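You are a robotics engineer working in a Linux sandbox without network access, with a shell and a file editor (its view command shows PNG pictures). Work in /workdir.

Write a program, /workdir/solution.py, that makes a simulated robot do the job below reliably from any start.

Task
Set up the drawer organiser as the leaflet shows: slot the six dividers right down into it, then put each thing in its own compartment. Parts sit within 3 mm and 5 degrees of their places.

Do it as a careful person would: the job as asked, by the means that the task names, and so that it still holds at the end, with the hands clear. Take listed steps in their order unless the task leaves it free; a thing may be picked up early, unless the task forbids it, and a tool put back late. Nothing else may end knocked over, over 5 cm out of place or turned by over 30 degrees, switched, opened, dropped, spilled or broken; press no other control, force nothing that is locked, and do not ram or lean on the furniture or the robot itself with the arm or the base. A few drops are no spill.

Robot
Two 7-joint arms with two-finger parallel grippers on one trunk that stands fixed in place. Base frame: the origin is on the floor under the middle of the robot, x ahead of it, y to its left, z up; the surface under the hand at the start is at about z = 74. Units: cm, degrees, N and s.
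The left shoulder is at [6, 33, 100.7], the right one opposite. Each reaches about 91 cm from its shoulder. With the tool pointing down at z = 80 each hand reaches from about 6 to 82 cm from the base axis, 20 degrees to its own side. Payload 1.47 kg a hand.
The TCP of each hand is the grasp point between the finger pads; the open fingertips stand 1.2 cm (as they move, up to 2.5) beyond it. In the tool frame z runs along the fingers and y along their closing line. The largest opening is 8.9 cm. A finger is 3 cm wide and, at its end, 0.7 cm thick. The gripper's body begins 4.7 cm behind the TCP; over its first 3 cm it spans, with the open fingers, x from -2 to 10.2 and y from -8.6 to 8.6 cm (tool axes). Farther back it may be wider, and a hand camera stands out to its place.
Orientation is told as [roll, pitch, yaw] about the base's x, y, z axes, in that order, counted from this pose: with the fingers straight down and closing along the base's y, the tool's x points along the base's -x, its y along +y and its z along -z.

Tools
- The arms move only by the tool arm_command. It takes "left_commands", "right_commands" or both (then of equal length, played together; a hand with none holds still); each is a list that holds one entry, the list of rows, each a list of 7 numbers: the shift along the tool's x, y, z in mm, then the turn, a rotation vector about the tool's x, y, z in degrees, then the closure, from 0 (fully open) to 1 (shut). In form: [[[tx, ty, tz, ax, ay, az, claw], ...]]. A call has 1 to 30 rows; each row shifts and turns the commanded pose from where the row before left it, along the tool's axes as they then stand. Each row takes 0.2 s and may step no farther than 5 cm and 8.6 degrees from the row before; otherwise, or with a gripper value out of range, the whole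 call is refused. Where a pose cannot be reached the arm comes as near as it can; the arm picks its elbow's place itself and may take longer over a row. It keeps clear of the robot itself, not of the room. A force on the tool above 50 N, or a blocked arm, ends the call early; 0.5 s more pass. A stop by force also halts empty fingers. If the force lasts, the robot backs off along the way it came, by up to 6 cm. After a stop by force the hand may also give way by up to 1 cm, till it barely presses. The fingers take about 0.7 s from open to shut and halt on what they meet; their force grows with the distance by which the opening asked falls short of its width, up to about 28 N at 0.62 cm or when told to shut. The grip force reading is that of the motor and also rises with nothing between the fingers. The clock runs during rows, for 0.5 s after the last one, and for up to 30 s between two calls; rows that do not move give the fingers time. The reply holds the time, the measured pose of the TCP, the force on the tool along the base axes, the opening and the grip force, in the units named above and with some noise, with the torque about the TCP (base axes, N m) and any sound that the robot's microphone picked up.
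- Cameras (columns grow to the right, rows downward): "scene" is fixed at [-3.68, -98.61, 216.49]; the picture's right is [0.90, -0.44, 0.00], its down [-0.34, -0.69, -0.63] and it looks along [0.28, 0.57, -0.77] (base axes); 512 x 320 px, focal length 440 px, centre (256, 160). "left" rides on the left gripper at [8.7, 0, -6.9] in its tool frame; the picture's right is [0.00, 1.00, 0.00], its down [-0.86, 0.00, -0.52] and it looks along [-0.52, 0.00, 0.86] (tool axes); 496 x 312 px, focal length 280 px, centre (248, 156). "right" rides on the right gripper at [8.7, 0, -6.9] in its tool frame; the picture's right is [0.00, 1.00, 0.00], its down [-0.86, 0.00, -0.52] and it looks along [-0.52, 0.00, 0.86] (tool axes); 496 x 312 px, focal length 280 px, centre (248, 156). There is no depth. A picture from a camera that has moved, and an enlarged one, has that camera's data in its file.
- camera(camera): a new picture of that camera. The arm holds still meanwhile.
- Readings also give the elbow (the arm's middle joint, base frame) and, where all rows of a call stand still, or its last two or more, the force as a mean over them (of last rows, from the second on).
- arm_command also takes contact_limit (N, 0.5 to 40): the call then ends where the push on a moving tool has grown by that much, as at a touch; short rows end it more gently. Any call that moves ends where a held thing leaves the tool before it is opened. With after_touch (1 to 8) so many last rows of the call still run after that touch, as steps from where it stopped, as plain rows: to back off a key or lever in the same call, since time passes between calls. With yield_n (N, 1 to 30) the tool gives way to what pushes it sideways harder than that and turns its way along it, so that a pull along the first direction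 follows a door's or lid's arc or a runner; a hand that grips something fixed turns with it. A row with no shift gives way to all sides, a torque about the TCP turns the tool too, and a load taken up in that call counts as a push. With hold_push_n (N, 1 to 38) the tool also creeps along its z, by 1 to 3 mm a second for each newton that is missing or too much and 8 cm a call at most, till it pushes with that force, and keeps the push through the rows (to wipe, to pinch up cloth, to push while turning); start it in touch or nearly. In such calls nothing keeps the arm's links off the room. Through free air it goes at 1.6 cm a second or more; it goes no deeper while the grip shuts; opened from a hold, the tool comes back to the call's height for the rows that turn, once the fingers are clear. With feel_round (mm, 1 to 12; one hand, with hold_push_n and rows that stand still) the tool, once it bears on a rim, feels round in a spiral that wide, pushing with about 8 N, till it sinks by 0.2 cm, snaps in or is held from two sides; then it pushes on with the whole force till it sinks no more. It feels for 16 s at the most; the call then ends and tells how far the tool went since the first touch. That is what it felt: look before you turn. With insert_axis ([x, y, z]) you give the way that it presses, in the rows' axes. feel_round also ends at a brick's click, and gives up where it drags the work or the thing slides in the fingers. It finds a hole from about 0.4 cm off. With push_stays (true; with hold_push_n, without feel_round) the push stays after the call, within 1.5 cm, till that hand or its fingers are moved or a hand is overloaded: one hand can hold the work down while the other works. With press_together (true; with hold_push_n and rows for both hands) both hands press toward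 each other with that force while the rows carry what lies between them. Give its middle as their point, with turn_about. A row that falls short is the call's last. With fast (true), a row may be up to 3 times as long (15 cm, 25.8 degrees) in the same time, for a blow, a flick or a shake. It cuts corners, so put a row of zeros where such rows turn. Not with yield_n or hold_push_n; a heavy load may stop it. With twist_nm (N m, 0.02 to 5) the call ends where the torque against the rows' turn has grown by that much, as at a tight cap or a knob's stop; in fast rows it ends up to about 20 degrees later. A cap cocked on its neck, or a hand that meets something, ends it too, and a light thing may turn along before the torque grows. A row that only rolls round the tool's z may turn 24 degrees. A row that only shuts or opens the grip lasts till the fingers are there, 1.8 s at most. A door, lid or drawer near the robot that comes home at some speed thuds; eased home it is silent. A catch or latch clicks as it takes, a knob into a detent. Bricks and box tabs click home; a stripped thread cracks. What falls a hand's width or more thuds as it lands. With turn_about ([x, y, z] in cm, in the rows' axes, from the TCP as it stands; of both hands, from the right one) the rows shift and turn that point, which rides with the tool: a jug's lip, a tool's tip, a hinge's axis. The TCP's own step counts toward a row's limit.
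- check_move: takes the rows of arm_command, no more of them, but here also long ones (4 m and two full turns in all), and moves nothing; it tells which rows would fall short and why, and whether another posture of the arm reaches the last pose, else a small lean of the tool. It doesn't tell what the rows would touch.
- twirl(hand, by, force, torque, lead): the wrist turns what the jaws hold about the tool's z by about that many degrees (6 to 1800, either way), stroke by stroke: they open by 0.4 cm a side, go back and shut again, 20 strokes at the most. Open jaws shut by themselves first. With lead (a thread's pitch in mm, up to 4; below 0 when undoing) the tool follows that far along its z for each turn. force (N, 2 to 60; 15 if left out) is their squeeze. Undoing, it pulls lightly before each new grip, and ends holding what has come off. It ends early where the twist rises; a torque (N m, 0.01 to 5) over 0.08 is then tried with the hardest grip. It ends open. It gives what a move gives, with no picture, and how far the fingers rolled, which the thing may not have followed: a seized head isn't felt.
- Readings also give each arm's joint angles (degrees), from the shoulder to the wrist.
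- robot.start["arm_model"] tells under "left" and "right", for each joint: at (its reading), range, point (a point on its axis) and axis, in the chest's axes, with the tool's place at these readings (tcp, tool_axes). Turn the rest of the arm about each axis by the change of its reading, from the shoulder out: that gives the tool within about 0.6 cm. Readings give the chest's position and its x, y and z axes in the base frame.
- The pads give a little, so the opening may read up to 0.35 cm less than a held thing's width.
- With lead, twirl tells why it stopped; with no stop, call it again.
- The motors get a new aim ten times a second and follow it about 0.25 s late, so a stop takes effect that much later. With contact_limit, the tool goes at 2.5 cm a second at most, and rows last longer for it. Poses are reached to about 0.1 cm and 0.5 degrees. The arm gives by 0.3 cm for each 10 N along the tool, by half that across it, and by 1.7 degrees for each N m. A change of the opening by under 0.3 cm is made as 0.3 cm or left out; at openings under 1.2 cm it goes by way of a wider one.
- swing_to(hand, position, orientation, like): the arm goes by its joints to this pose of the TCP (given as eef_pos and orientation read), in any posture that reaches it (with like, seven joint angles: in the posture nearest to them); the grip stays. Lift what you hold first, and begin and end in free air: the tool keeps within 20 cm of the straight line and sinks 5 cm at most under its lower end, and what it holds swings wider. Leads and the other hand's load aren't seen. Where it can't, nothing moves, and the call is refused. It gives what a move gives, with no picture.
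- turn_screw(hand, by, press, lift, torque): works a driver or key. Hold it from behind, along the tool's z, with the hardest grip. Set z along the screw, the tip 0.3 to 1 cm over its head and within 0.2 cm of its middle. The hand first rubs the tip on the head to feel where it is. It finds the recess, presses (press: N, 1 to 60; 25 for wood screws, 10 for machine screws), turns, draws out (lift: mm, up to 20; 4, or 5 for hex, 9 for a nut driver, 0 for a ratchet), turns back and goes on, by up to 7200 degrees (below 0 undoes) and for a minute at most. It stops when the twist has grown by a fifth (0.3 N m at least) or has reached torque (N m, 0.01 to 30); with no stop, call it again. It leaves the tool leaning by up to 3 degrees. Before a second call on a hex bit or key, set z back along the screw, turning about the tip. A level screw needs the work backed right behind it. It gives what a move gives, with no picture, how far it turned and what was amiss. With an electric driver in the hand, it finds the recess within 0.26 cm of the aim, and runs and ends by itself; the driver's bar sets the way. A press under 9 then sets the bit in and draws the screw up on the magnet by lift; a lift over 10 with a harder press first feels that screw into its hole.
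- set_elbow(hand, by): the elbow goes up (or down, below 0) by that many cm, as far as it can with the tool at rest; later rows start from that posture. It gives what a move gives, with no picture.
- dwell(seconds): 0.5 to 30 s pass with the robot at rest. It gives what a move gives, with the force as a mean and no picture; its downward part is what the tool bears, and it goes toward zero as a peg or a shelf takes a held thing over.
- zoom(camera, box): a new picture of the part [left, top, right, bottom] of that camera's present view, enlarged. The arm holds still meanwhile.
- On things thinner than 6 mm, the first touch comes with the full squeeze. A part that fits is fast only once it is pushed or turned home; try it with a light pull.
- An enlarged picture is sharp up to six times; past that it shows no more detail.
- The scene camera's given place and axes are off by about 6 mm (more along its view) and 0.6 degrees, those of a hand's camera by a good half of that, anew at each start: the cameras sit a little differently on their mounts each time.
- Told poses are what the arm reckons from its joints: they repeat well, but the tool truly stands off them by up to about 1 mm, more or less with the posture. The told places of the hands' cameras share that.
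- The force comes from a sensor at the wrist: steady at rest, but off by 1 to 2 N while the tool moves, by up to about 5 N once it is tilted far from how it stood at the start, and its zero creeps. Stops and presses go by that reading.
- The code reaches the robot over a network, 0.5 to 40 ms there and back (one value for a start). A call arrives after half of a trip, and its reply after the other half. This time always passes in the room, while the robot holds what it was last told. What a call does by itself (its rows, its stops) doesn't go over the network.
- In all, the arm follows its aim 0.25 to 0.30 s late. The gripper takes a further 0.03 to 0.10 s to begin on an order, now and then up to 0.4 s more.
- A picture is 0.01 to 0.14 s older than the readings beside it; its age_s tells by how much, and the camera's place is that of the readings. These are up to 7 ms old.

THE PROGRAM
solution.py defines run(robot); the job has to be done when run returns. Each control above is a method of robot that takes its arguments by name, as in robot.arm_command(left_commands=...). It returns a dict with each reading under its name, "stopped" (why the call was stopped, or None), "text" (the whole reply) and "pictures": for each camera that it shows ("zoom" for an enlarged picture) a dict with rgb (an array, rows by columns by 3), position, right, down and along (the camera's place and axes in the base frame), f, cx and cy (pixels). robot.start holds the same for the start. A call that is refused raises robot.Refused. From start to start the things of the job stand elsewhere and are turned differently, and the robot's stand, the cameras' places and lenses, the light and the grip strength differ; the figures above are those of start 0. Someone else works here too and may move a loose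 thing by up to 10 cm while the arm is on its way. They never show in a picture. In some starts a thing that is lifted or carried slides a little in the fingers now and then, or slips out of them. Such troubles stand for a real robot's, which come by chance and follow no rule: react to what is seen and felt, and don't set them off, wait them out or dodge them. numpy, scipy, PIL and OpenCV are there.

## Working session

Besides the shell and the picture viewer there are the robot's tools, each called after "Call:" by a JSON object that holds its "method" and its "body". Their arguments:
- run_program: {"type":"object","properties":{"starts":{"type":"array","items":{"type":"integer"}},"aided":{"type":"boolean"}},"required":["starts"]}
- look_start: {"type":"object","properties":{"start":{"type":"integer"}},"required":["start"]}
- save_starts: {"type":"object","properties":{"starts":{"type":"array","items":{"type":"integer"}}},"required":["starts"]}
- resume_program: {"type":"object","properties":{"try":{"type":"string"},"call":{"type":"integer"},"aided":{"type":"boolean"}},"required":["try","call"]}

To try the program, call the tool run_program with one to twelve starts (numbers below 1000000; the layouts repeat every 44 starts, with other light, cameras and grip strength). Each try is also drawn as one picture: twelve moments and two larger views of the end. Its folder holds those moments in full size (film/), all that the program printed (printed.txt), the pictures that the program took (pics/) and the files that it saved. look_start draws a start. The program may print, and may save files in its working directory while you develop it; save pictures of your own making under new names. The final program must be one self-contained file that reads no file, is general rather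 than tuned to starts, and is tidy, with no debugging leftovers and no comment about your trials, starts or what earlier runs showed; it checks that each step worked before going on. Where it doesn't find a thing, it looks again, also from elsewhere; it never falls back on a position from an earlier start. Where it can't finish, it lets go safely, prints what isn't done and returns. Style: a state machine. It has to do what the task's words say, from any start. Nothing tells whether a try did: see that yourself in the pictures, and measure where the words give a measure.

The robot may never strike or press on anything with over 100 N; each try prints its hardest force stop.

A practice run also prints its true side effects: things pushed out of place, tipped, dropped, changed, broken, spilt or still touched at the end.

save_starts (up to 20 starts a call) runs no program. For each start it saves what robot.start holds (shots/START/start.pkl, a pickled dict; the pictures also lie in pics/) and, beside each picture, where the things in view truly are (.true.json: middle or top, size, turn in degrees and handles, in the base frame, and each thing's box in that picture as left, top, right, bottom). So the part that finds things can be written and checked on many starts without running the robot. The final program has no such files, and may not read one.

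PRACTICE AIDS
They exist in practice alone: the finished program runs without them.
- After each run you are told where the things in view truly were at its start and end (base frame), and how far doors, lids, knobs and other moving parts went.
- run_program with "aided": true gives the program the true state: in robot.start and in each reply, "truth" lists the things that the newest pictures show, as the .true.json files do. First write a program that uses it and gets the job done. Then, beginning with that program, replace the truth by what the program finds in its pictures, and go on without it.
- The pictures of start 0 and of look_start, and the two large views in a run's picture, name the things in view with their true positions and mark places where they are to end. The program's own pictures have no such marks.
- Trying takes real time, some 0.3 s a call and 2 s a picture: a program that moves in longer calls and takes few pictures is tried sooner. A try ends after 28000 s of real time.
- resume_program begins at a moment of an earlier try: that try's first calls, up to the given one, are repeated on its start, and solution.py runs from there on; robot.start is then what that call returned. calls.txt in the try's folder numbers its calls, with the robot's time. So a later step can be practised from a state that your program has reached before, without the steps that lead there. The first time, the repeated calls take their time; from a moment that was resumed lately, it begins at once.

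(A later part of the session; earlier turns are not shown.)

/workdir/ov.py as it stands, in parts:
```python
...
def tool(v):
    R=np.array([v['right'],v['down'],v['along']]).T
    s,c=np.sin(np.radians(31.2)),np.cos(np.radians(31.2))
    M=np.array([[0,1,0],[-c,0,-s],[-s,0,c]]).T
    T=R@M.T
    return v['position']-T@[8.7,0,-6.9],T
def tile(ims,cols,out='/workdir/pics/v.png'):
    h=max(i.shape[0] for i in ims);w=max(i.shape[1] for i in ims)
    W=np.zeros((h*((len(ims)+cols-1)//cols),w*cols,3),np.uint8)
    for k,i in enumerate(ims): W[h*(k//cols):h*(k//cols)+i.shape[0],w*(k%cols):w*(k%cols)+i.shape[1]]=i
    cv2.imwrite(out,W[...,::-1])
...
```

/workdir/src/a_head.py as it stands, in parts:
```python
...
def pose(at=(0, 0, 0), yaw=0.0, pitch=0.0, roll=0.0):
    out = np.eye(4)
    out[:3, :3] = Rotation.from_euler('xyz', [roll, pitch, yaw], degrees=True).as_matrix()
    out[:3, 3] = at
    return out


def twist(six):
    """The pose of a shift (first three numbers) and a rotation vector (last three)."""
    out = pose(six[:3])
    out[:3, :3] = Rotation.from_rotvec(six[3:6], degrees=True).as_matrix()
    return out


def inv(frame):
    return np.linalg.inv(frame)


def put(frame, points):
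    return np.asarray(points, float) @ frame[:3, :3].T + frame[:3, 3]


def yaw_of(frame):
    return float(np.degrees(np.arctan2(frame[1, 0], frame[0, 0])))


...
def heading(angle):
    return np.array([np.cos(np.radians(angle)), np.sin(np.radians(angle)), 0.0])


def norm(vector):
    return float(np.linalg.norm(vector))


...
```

```bash
cd /workdir
cat > src/b_shapes.py <<'E'

# ---------------------------------------------------------------- shapes

def ring(a, b, z, corner=0.0):
    """A rectangle with half sizes a and b and round corners (a circle where corner = a = b)."""
    steps = 1 if corner <= 0 else 4 if corner < 0.7 else 13
    turns = np.concatenate([np.linspace(q, q + 1, steps) for q in range(4)]) * np.pi / 2
    signs = np.repeat([[1, 1], [-1, 1], [-1, -1], [1, -1]], steps, axis=0)
    flat = signs * [a - corner, b - corner] + corner * np.column_stack([np.cos(turns), np.sin(turns)])
    return np.column_stack([flat, np.full(len(flat), z)])


class Solid:
    """A convex body; a flat one stands for the edges of a face that looks up."""

    def __init__(self, points, flat=False):
        self.points, self.flat = np.asarray(points, float), flat
        self.planes = np.zeros((0, 4))
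        if not flat:
            ways = np.array([way for way in itertools.product((-1, 0, 1), repeat=3) if any(way)], float)
            ways = np.vstack([ways, [heading(22.5 + 45 * k) for k in range(8)]])
            ways /= np.linalg.norm(ways, axis=1, keepdims=True)
            self.planes = np.column_stack([ways, -(self.points @ ways.T).max(0)])

    def moved(self, frame):
        return Solid(put(frame, self.points), self.flat)

    def hides(self, points, eye, margin):
        """Which of the points the body, grown by the margin, hides from the eye."""
        if self.flat:
            return np.zeros(len(points), bool)
        room = margin - points @ self.planes[:, :3].T - self.planes[:, 3]
        rate = (eye - points) @ self.planes[:, :3].T
        cross = room / np.where(np.abs(rate) < 1e-9, 1e-9, rate)
        enter = np.where(rate <= -1e-9, cross, 0).max(1)
        return np.maximum(enter, 0) < np.where(rate > -1e-9, cross, 1).min(1)


def block(length, width, low, high, corner=0.0, bevel=0.0):
    rings = []
    for angle in np.radians([0, 30, 60, 90] if bevel else [0]):
        inset, rise = bevel * (1 - np.cos(angle)), bevel * (1 - np.sin(angle))
        for z in (low + rise, high - rise):
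            rings.append(ring(length / 2 - inset, width / 2 - inset, z, max(corner, bevel) - inset))
    return Solid(np.vstack(rings))


def turned(*profile):
    """A body of revolution from (diameter, height) pairs."""
    return Solid(np.vstack([ring(d / 2, d / 2, z, d / 2) for d, z in profile]))


def face(length, width, z, corner=0.0, x=0.0):
    return Solid(ring(length / 2, width / 2, z, corner) + [x, 0, 0], flat=True)


def disc(diameter, z):
    return face(diameter, diameter, z, diameter / 2)


OPEN = 8.88
ON_EDGE = pose(roll=90)
FINGER = [block(2.8, 3.6, -0.2, 0.0, 0.25).moved(pose((0, 0, -1.93)) @ ON_EDGE),
          block(3.0, 3.8, -0.7, -0.2, 0.3).moved(pose((0, 0, -1.9)) @ ON_EDGE),
          block(1.5, 3.0, -1.25, -0.7, 0.4).moved(pose((0, 0, -2.35)) @ ON_EDGE),
          block(2.4, 4.0, -1.8, 0.0).moved(pose((0, 0, -5.7)) @ ON_EDGE)]


def tip_of(opening):
    """How far the fingertips stand beyond the TCP: the fingers swing on 5.5 cm links."""
    return float(np.sqrt(5.5 ** 2 - (opening / 2 - 0.895) ** 2) - 3.005)


def finger_frames(opening):
    return [pose((0, side * opening / 2, tip_of(opening)), yaw=90 - 90 * side) for side in (1, -1)]

E
cat > src/d_vision.py <<'E'

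# ---------------------------------------------------------------- seeing

CAMERA_TILT = 31.14
CAMERA_MOUNT = pose((8.676, 0, -6.928), pitch=-CAMERA_TILT) @ pose(yaw=90)
STEP = 0.5


class View:
    """A hand camera's picture with the tool's pose and the error of the camera's mount."""

    def __init__(self, picture, tcp, opening, mount_error):
        self.rgb = np.asarray(picture['rgb'], np.float32)[..., :3] / 255
        self.lab = cv2.cvtColor(self.rgb, cv2.COLOR_RGB2Lab)
        self.size = np.array(self.rgb.shape[1::-1])
        self.focal, self.centre = picture['f'], np.array([picture['cx'], picture['cy']]) - 0.5
        axes = Rotation.from_matrix(np.column_stack([picture['right'], picture['down'], picture['along']]))
        self.tool = pose(tcp)
        self.tool[:3, :3] = axes.as_matrix() @ CAMERA_MOUNT[:3, :3].T
        self.opening = opening
        self.mount(mount_error)

    def mount(self, error):
        self.camera = self.tool @ twist(error) @ CAMERA_MOUNT
        self.eye = self.camera[:3, 3]

    def project(self, points):
        local = (points - self.eye) @ self.camera[:3, :3]
        return local[..., :2] / np.maximum(local[..., 2:], 0.5) * self.focal + self.centre

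    def inside(self, pixels, margin=2):
        return ((pixels >= margin) & (pixels <= self.size - 1 - margin)).all(-1)

    def fingers(self):
        return [(FINGER, self.tool @ frame) for frame in finger_frames(self.opening)]

    def hidden(self, points, bodies, margin):
        out = np.zeros(len(points), bool)
        for solids, frame in bodies:
            back = inv(frame)
            for solid in solids:
                out |= solid.hides(put(back, points), put(back, self.eye), margin)
        return out

    def sample(self, image, pixels):
        flat = pixels.reshape(len(pixels), -1, 2).astype(np.float32)
        out = cv2.remap(image, flat, None, cv2.INTER_LINEAR, borderMode=cv2.BORDER_REPLICATE)
        return out.reshape(pixels.shape[:-1] + image.shape[2:])


def outline(view, solids, frame, others):
    """Points of a shape (in its own frame) that show as edges, with their outward normals in the picture."""
    eye = put(inv(frame), view.eye)
    found, normals = [np.zeros((0, 3))], [np.zeros((0, 2))]
    for solid in solids:
        if solid.flat and eye[2] < solid.points[0, 2] + 0.5:
            continue
        world = put(frame, solid.points)
        depth = (world - view.eye) @ view.camera[:3, 2]
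        if depth.min() < 1:
            continue
        pixels = view.project(world)
        first = cv2.convexHull(pixels.astype(np.float32), returnPoints=False).ravel()
        second = np.roll(first, -1)
        along = pixels[second] - pixels[first]
        length = np.maximum(np.linalg.norm(along, axis=1), 1e-6)
        ends = np.cumsum(length)
        marks = np.arange(1.0, ends[-1], np.clip(ends[-1] / 130, 2.0, 6.0))
        edge = np.searchsorted(ends, marks)
        share = 1 - (ends[edge] - marks) / length[edge]
        a, b = first[edge], second[edge]
        share = (share / depth[b] / (share / depth[b] + (1 - share) / depth[a]))[:, None]
        points = solid.points[a] * (1 - share) + solid.points[b] * share
        keep = ~np.any([other.hides(points, eye, -0.06) for other in solids if other is not solid] + [edge < 0], axis=0)
        found.append(points[keep])
        normals.append((along[edge, ::-1] * [1, -1] / length[edge, None])[keep])
    points, normals = np.vstack(found), np.vstack(normals)
    world = put(frame, points)
    keep = view.inside(view.project(world)) & ~view.hidden(world, others, 0.12)
    return points[keep], normals[keep]


def edge_strength(view, pixels, normals, reach):
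    """How sharply the colour changes across each edge, at offsets up to the reach along its normal."""
    offsets = np.arange(-reach - 2, reach + 2 + STEP / 2, STEP)
    line = pixels[:, None] + normals[:, None] * offsets[:, None]
    beside = (normals[:, ::-1] * [1, -1])[:, None, None] * np.array([-1.2, 0, 1.2])[:, None]
    colours = view.sample(view.lab, line[:, :, None] + beside).mean(2)
    slope = gaussian_filter1d(colours, 0.8 / STEP, axis=1, order=1) / STEP
    trim = int(2 / STEP)
    return np.linalg.norm(slope, axis=2)[:, trim:-trim]


def nearest_edges(view, pixels, normals, reach):
    """The offset of the best edge near each point, and a weight from 0 (none) to 1 (clear)."""
    strength = edge_strength(view, pixels, normals, reach)
    offsets = np.linspace(-reach, reach, strength.shape[1])[1:-1]
    before, here, after = strength[:, :-2], strength[:, 1:-1], strength[:, 2:]
    weight = np.where((here >= before) & (here > after), here ** 2 / (here ** 2 + 1.5 ** 2), 0)
    best = (weight * np.sqrt(here) * np.exp(-2 * (offsets / reach) ** 2)).argmax(1)
    before, here, after, weight = (a[np.arange(len(best)), best] for a in (before, here, after, weight))
    fine = 0.5 * (before - after) / np.minimum(before - 2 * here + after, -1e-6)
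    return offsets[best] + STEP * np.clip(fine, -0.5, 0.5), weight


@dataclass
class Fit:
    frame: np.ndarray
    support: float = 0.0
    points: int = 0
    doubt: np.ndarray = field(default_factory=lambda: np.full(6, np.inf))

    def good(self, support=0.55):
        return self.points >= 30 and self.support >= support


def best_cell(strengths, slopes, spans, reach):
    """Try a grid of changes of pose and give the one that lays the outline on the most edges."""
    swing = np.percentile(np.abs(slopes), 85, axis=0) * spans
    ways = np.argsort(-swing)[:3]
    pitch = max(1.0, (np.prod(2 * swing[ways] + 1) / 25000) ** (1 / 3))
    counts = 2 * np.round(swing[ways] / pitch).astype(int) + 1
    grid = np.array(list(itertools.product(*[np.linspace(-1, 1, n) * (n > 1) for n in counts])))
    score = gaussian_filter1d(strengths / (strengths + 4), 0.5 * pitch / STEP, axis=1)
    score -= 0.5 * gaussian_filter1d(score, 4 * pitch / STEP, axis=1)
    total = np.zeros(len(grid))
    moves = (grid * spans[ways]).astype(np.float32)
    for row, slope in zip(score, slopes[:, ways].astype(np.float32)):
        total += row.take(((moves @ slope + reach) / STEP + 0.5).astype(int), mode='clip')
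    change = np.zeros(6)
    change[ways] = moves[(total * (1 - 0.04 * (grid ** 2).sum(1))).argmax()]
    return change


def fit(views, solids, frame, spans, others=(), pivot=None):
    """Lay a shape's outline on the pictures' edges.

    The spans tell how far it may shift and turn along each axis of the pivot (its own frame if none).
    """
    spans = np.asarray(spans, float)
    free = np.flatnonzero(spans)
    pivot = frame if pivot is None else pivot
    local = inv(pivot) @ frame
    change, result = np.zeros(6), Fit(frame)
    for reach in (None, 3.0, 2.5, 2.0, 2.0):
        frame = pivot @ twist(change) @ local
        seen = []
        for view in views:
            points, normals = outline(view, solids, frame, [*others, *view.fingers()])
            if len(points):
                pixels = view.project(put(frame, points))
                slopes = np.zeros((len(points), 6))
                for way in free:
                    nudged = pivot @ twist(change + 0.01 * np.eye(6)[way]) @ local
                    slopes[:, way] = ((view.project(put(nudged, points)) - pixels) * normals).sum(1) / 0.01
                seen.append((view, pixels, normals, slopes))
        if sum(len(item[1]) for item in seen) < 12:
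            return Fit(frame)
        slopes = np.vstack([item[3] for item in seen])
        if reach is None:
            reach = float(np.ceil(min(np.percentile(np.abs(slopes) @ spans, 90), 90))) + 2
            change = best_cell(np.vstack([edge_strength(*item[:3], reach) for item in seen]), slopes, spans, reach)
            continue
        offsets, clear = np.hstack([nearest_edges(*item[:3], reach) for item in seen])
        slopes, step, pull = slopes[:, free], np.zeros(len(free)), 1 / spans[free] ** 2
        for _ in range(5):
            weights = clear / (1 + ((offsets - slopes @ step) / (0.3 * reach)) ** 2) ** 2
            normal = slopes.T @ (slopes * weights[:, None]) + np.diag(pull)
            step = np.linalg.solve(normal, slopes.T @ (weights * offsets) - pull * change[free])
        change[free] += step
        doubt = np.zeros(6)
        doubt[free] = np.sqrt(np.diag(np.linalg.inv(normal)))
        support = float(np.mean(clear * np.exp(-((offsets - slopes @ step) / 1.3) ** 4)))
        result = Fit(pivot @ twist(change) @ local, support, len(offsets), doubt)
    return result

E
cat > src/e_calib.py <<'E'

def calibrate(views, box):
    """The error of a camera's mount and the organiser's pose, from the fingers and the organiser's outline.

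    The unknowns: the mount (6), the organiser (4), how far blur moves each kind of edge (2), and
    for each view how far the tool stands off its told place (3).
    """
    spread = np.r_[[0.4] * 3, [0.5] * 3, 3, 3, 0.3, 5, 0.4, 0.4, [0.04] * 3 * len(views)]
    x = np.zeros(len(spread))

    def bodies(x, k):
        shifted = pose(x[12 + 3 * k:15 + 3 * k]) @ box @ pose(x[6:9], yaw=x[9])
        return [(ORGANISER.solids, shifted), *views[k].fingers()]

    def residuals(x):
        out = []
        for view in views:
            view.mount(x[:6])
        frames = [bodies(x, k) for k in range(len(views))]
        for k, body, points, normals, pixels, weights in matches:
            gap = ((pixels - views[k].project(put(frames[k][body][1], points))) * normals).sum(1) - x[10 + (body > 0)]
            out.append(weights * np.sign(gap) * np.sqrt(np.log1p((gap / soft) ** 2)))
        return np.concatenate([*out, x / spread])

    hand = [solid.moved(frame) for frame in finger_frames(views[0].opening) for solid in FINGER[:2]]
    x[:3] = -(inv(views[0].tool) @ fit_fingers(views, hand))[:3, 3]
    for view in views:
        view.mount(x[:6])
    box = fit(views, ORGANISER.solids, box, (1.5, 1.5, 0, 0, 0, 3)).frame
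    for reach in (7.0, 5.0, 3.0, 2.0, 2.0):
        matches, soft = [], 0.25 * reach
        for k, view in enumerate(views):
            for body, (solids, frame) in enumerate(bodies(x, k)):
                points, normals = outline(view, solids, frame, [] if body else view.fingers())
                keep = (points[:, 2] > -1.5) & (np.abs(points[:, 1]) < 0.75) if body else points[:, 2] > 2
                if keep.any():
                    pixels = view.project(put(frame, points[keep]))
                    offsets, clear = nearest_edges(view, pixels, normals[keep], reach)
                    weights = np.sqrt(clear) * (0.4 if body else 0.8)
                    matches.append((k, body, points[keep], normals[keep], pixels + normals[keep] * offsets[:, None], weights))
        x = least_squares(residuals, x, x_scale=spread, max_nfev=6).x
        gaps = residuals(x)[:-len(x)]
    weights = np.concatenate([match[5] for match in matches])
    support = float(np.mean((weights > 0.3) & (np.abs(gaps) < 1.2 * weights)))
    global DBG; DBG = (x, matches)
    return x[:6], Fit(box @ pose(x[6:9], yaw=x[9]), support, len(gaps))


def fit_fingers(views, hand):
    """Where the fingers seem to be before the camera's mount is known, as a pose of the first view's tool."""
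    shifts = []
    for view in views:
        opening, view.opening = view.opening, -2.0
        shifts.append((inv(view.tool) @ fit([view], hand, view.tool, (0.9, 0.9, 0.9, 0, 0, 0)).frame)[:3, 3])
        view.opening = opening
    return views[0].tool @ pose(np.median(shifts, axis=0))

E
cat > src/c_kinds.py <<'E'

# ---------------------------------------------------------------- the parts

@dataclass(eq=False)
class Kind:
    name: str
    solids: list

ORGANISER = Kind('organiser', [block(30, 20, 0, 3.6, 0.1, 0.1)])
E
cat > lib.py <<'E'
import glob,pickle,numpy as np,cv2
src=''.join(open(f).read() for f in sorted(glob.glob('/workdir/src/*.py')))
open('/workdir/_all.py','w').write(src)
import _all as S
from _all import *
from ov import tile
np.set_printoptions(precision=2,suppress=True,linewidth=170)
def draw(view,bodies,scale=2,col=(0,255,0),im=None,others=None,gamma=1):
    if im is None: im=cv2.resize((view.rgb**gamma*255).astype(np.uint8),None,fx=scale,fy=scale,interpolation=cv2.INTER_CUBIC)
    for solids,frame in bodies:
        P,N=outline(view,solids,frame,view.fingers() if others is None else others)
        for u in view.project(put(frame,P)):
            cv2.circle(im,tuple(np.round(((u+.5)*scale-.5)*16).astype(int).tolist()),10,col,-1,cv2.LINE_AA,4)
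    return im
def crop(im,view,P,r,scale=2):
    u=np.round(view.project(np.array(P,float))*scale).astype(int); im=np.pad(im,((r*3,r*3),(r*3,r*3),(0,0))); u=np.clip(u,-r,[im.shape[1]-5*r,im.shape[0]-5*r])+3*r
    return im[u[1]-r:u[1]+r,u[0]-r:u[0]+r]
def V(r,err=np.zeros(6)): return View(r,r['tcp'],r['width'],err)
def truth_of(R): return {t['name']:t for r in R for t in r['truth']}
def tframe(t): return pose((*t['centre'][:2],t['foot_top_z'][0]),t['yaw'])
E
cat > t_cal.py <<'E'
from lib import *
import time
out={}
for f in sorted(glob.glob('runs/008_*/rec.pkl')):
    R=pickle.load(open(f,'rb')); T=truth_of(R); box=tframe(T['drawer organiser'])
    for h in ('left','right'):
        vs=[V(r) for r in R if r['hand']==h and r['tag']=='cal']
        t=time.time(); e,ft=calibrate(vs,box@pose((.5,-.4,0),1)); x=S.DBG[0]
        print(f[9:16],h[0],e,ft.frame[:3,3]-box[:3,3],round(yaw_of(ft.frame),2),x[10:12],round(ft.support,2),'jit',x[12:].std().round(3),round(time.time()-t,1))
        out[f,h]=e,ft.frame
        if 'start3' in f: 
            im=draw(vs[0],vs[0].fingers(),3,others=[],gamma=.6); im=draw(vs[0],[(ORGANISER.solids,ft.frame)],3,im=im); out['im',h]=im[550:]
tile([out.pop(('im',h)) for h in ('left','right')],1)
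pickle.dump(out,open('cal008.pkl','wb'))
E
python3 t_cal.py
```

```text
start0/ l [-0.17  0.06 -0.45 -0.    0.25 -0.02] [ 0.04 -0.04 -0.04] -90.22 [0.1  0.63] 0.86 jit 0.018 1.4
start0/ r [-0.02 -0.22 -0.12  0.27 -0.05 -0.15] [ 0.06 -0.06 -0.04] -90.17 [0.31 0.43] 0.85 jit 0.02 1.5
start12 l [-0.16 -0.23 -0.41  0.07 -0.02 -0.21] [-0.01 -0.07 -0.04] -82.99 [0.01 0.63] 0.88 jit 0.017 1.5
start12 r [-0.43  0.16  0.25  0.07  0.21  0.02] [ 0.05 -0.12 -0.05] -83.09 [0.06 0.66] 0.9 jit 0.014 1.5
start13 l [-0.11 -0.22  0.38  0.27  0.02  0.01] [-0.02 -0.07 -0.05] -93.91 [0.19 0.54] 0.85 jit 0.014 1.5
start13 r [-0.11  0.06  0.3  -0.19  0.21 -0.16] [ 0.01 -0.11 -0.16] -93.93 [0.01 0.85] 0.92 jit 0.021 1.5
start2/ l [-0.25  0.    0.3  -0.07 -0.12  0.22] [ 0.06 -0.1   0.05] -89.7 [-0.08  0.8 ] 0.91 jit 0.019 1.5
start2/ r [ 0.23 -0.03 -0.29 -0.05  0.34  0.28] [ 0.02 -0.01 -0.01] -89.63 [0.04 0.62] 0.87 jit 0.011 1.5
start3/ l [-0.53 -0.22  0.14 -0.36 -0.19  0.25] [ 0.01 -0.   -0.01] -87.2 [0.   0.92] 0.93 jit 0.011 1.2
start3/ r [-0.32  0.22  0.04 -0.4   0.22  0.01] [ 0.03  0.05 -0.07] -87.11 [0.22 0.8 ] 0.93 jit 0.019 1.1
start6/ l [-0.14  0.24 -0.55 -0.09  0.31  0.37] [-0.06  0.02 -0.03] -93.18 [0.02 0.66] 0.87 jit 0.011 1.1
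start6/ r [ 0.06  0.38  0.3  -0.09  0.21 -0.19] [ 0.02 -0.07  0.  ] -93.09 [0.04 0.56] 0.87 jit 0.022 1.1
start8/ l [ 0.36  0.26 -0.58 -0.1  -0.12  0.02] [ 0.12  0.28 -0.09] -91.49 [0.58 0.46] 0.81 jit 0.082 1.6
start8/ r [-0.23  0.02 -0.46 -0.13  0.15 -0.05] [ 0.05 -0.07 -0.05] -91.5 [0.32 0.54] 0.84 jit 0.014 1.1
```

View /workdir/pics/v.png

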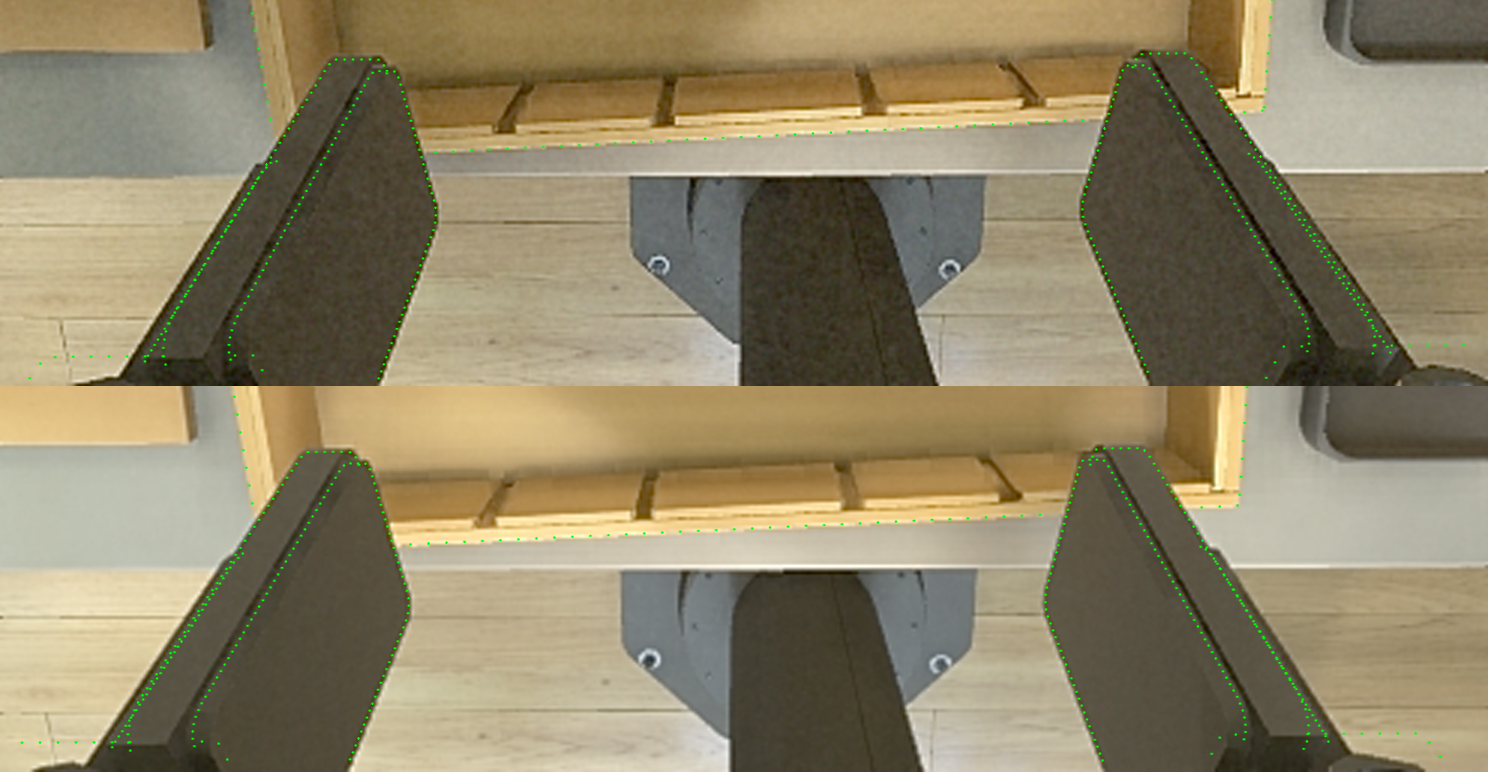

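```bash
cd /workdir; cat > t2.py <<'E'
from lib import *
seg={}
for f in sorted(glob.glob('runs/008_*/rec.pkl')):
    R=pickle.load(open(f,'rb')); T=truth_of(R); box=tframe(T['drawer organiser'])
    for h in ('left','right'):
        vs=[V(r) for r in R if r['hand']==h and r['tag']=='cal']
        e,ft=calibrate(vs,box@pose((.5,-.4,0),1)); x,M=S.DBG
        if 'start8' in f and h=='left':
            print(x[12:].reshape(-1,3)); tile([draw(v,[(ORGANISER.solids,ft.frame)],1.5) for v in vs[:4]],2)
        row={}
        for k,b,P,N,U,w in M:
            if b:
                g=((U-vs[k].project(put(vs[k].fingers()[b-1][1],P)))*N).sum(1)
                for nm,m in (('far',(P[:,0]<-1.38)&(P[:,1]<.05)),('bot',(abs(P[:,0])<1.1)&(P[:,1]<.05)),('tip',(P[:,1]>.28)&(P[:,1]<.62)),('out',(P[:,1]>.68)&(P[:,2]<-.4))):
                    row.setdefault(nm,[]).extend(g[m&(w>.3)])
        print({k:round(float(np.median(v)),2) for k,v in row.items()},x[10:12])
E
python3 t2.py
```

```text
{'far': 0.78, 'bot': 0.49, 'tip': 0.89, 'out': 0.73} [0.1  0.63]
{'far': 0.47, 'bot': 0.29, 'tip': 0.64, 'out': 0.52} [0.31 0.43]
{'far': 0.83, 'bot': 0.54, 'tip': 0.96, 'out': 0.71} [0.01 0.63]
{'far': 0.73, 'bot': 0.55, 'tip': 0.89, 'out': 0.77} [0.06 0.66]
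{'far': 0.71, 'bot': 0.4, 'tip': 0.83, 'out': 0.57} [0.19 0.54]
{'far': 0.96, 'bot': 0.77, 'tip': 1.13, 'out': 0.95} [0.01 0.85]
{'far': 0.98, 'bot': 0.69, 'tip': 1.18, 'out': 0.83} [-0.08  0.8 ]
{'far': 0.75, 'bot': 0.47, 'tip': 0.91, 'out': 0.59} [0.04 0.62]
{'far': 1.18, 'bot': 0.83, 'tip': 1.11, 'out': 0.98} [0.   0.92]
{'far': 0.9, 'bot': 0.69, 'tip': 1.03, 'out': 0.85} [0.22 0.8 ]
{'far': 0.81, 'bot': 0.54, 'tip': 0.82, 'out': 0.62} [0.02 0.66]
{'far': 0.7, 'bot': 0.43, 'tip': 0.81, 'out': 0.61} [0.04 0.56]
[[-0.11  0.12  0.02]
 [ 0.09  0.12  0.01]
 [-0.03 -0.06  0.  ]
 [-0.08 -0.08 -0.07]
 [ 0.13 -0.11  0.03]]
{'far': 0.64, 'bot': 0.36, 'tip': 0.59, 'out': 0.46} [0.58 0.46]
{'far': 0.65, 'bot': 0.44, 'tip': 0.75, 'out': 0.63} [0.32 0.54]
```

View /workdir/pics/v.png

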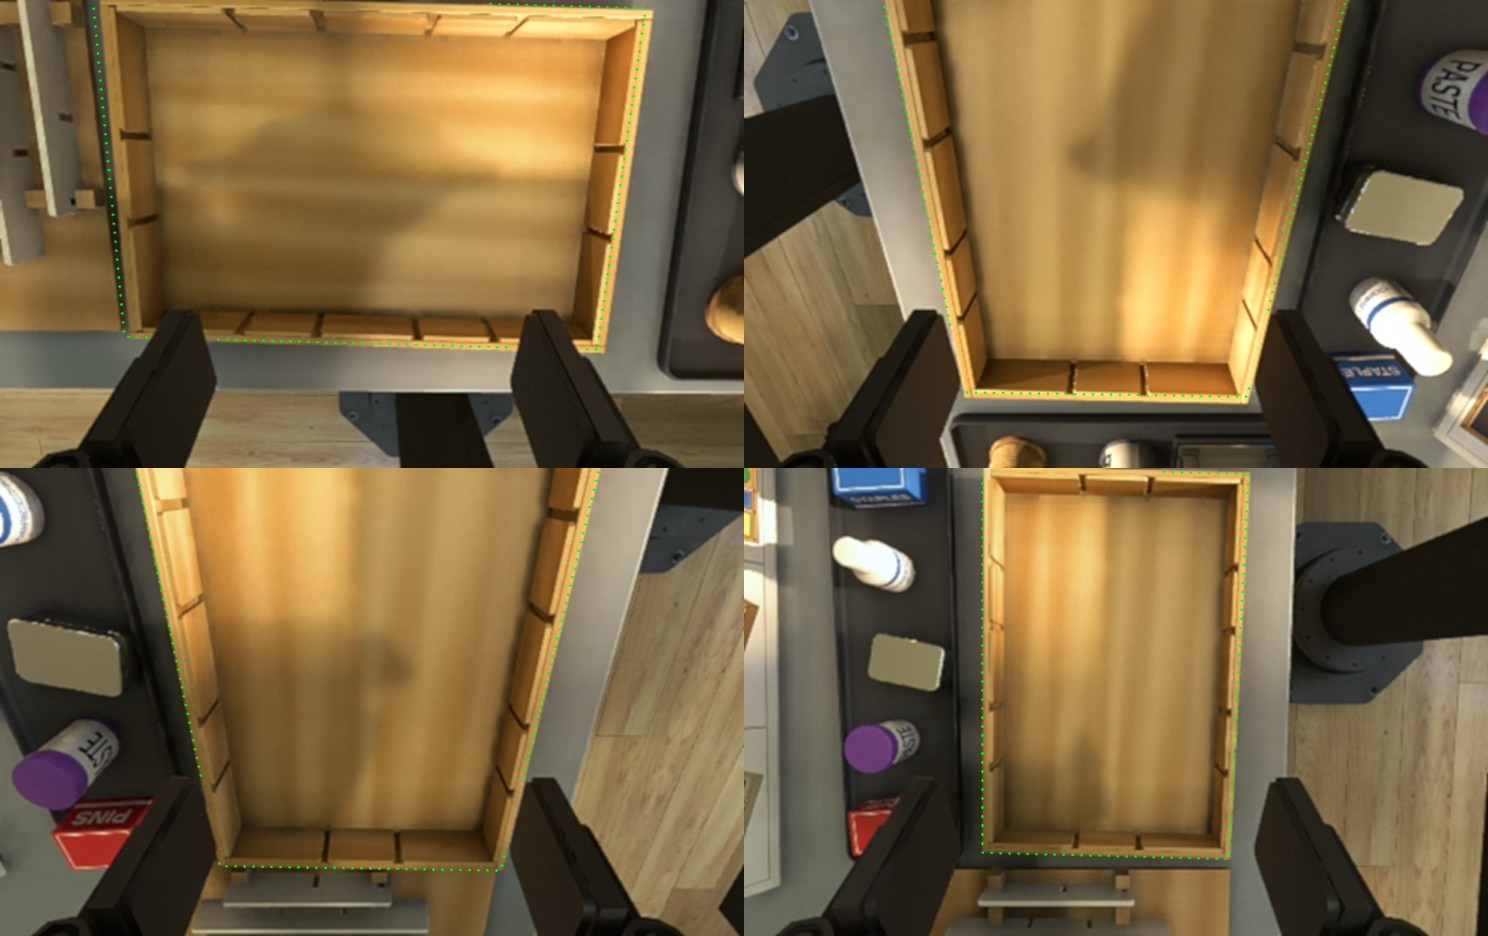

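```bash
cd /workdir && ls -la && wc -l src/*.py && cat lib.py
```

```text
total 96
drwxr-xr-x  7 agent agent  4096 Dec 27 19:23 .
drwxr-xr-x 22 root  root   4096 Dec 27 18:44 ..
-rw-r--r--  1 agent agent 16689 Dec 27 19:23 _all.py
-rw-r--r--  1 agent agent  3747 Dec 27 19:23 cal008.pkl
-rw-r--r--  1 agent agent  2698 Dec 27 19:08 cal1.py
-rw-r--r--  1 agent agent  2437 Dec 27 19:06 ex_head.py
-rw-r--r--  1 agent agent  1199 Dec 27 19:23 lib.py
-rw-r--r--  1 agent agent   675 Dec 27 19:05 mont.py
-rw-r--r--  1 agent agent  1746 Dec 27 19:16 ov.py
drwxr-xr-x  2 agent agent  4096 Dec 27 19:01 pics
drwxr-xr-x 16 agent agent  4096 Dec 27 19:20 runs
drwxr-xr-x 22 agent agent  4096 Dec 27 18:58 shots
-rw-r--r--  1 agent agent  4828 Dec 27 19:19 solution.py
drwxr-xr-x  2 agent agent  4096 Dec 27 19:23 src
drwxr-xr-x  3 agent agent  4096 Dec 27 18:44 start0
-rw-r--r--  1 agent agent   921 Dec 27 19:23 t2.py
-rw-r--r--  1 agent agent   793 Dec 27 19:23 t_cal.py
-rw-r--r--  1 agent agent  3038 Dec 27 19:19 tail_collect.py
   64 src/a_head.py
   76 src/b_shapes.py
    9 src/c_kinds.py
  176 src/d_vision.py
   57 src/e_calib.py
  382 total
import glob,pickle,numpy as np,cv2
src=''.join(open(f).read() for f in sorted(glob.glob('/workdir/src/*.py')))
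open('/workdir/_all.py','w').write(src)
import _all as S
from _all import *
from ov import tile
np.set_printoptions(precision=2,suppress=True,linewidth=170)
def draw(view,bodies,scale=2,col=(0,255,0),im=None,others=None,gamma=1):
    if im is None: im=cv2.resize((view.rgb**gamma*255).astype(np.uint8),None,fx=scale,fy=scale,interpolation=cv2.INTER_CUBIC)
    for solids,frame in bodies:
        P,N=outline(view,solids,frame,view.fingers() if others is None else others)
        for u in view.project(put(frame,P)):
            cv2.circle(im,tuple(np.round(((u+.5)*scale-.5)*16).astype(int).tolist()),10,col,-1,cv2.LINE_AA,4)
    return im
def crop(im,view,P,r,scale=2):
    u=np.round(view.project(np.array(P,float))*scale).astype(int); im=np.pad(im,((r*3,r*3),(r*3,r*3),(0,0))); u=np.clip(u,-r,[im.shape[1]-5*r,im.shape[0]-5*r])+3*r
    return im[u[1]-r:u[1]+r,u[0]-r:u[0]+r]
def V(r,err=np.zeros(6)): return View(r,r['tcp'],r['width'],err)
def truth_of(R): return {t['name']:t for r in R for t in r['truth']}
def tframe(t): return pose((*t['centre'][:2],t['foot_top_z'][0]),t['yaw'])
```

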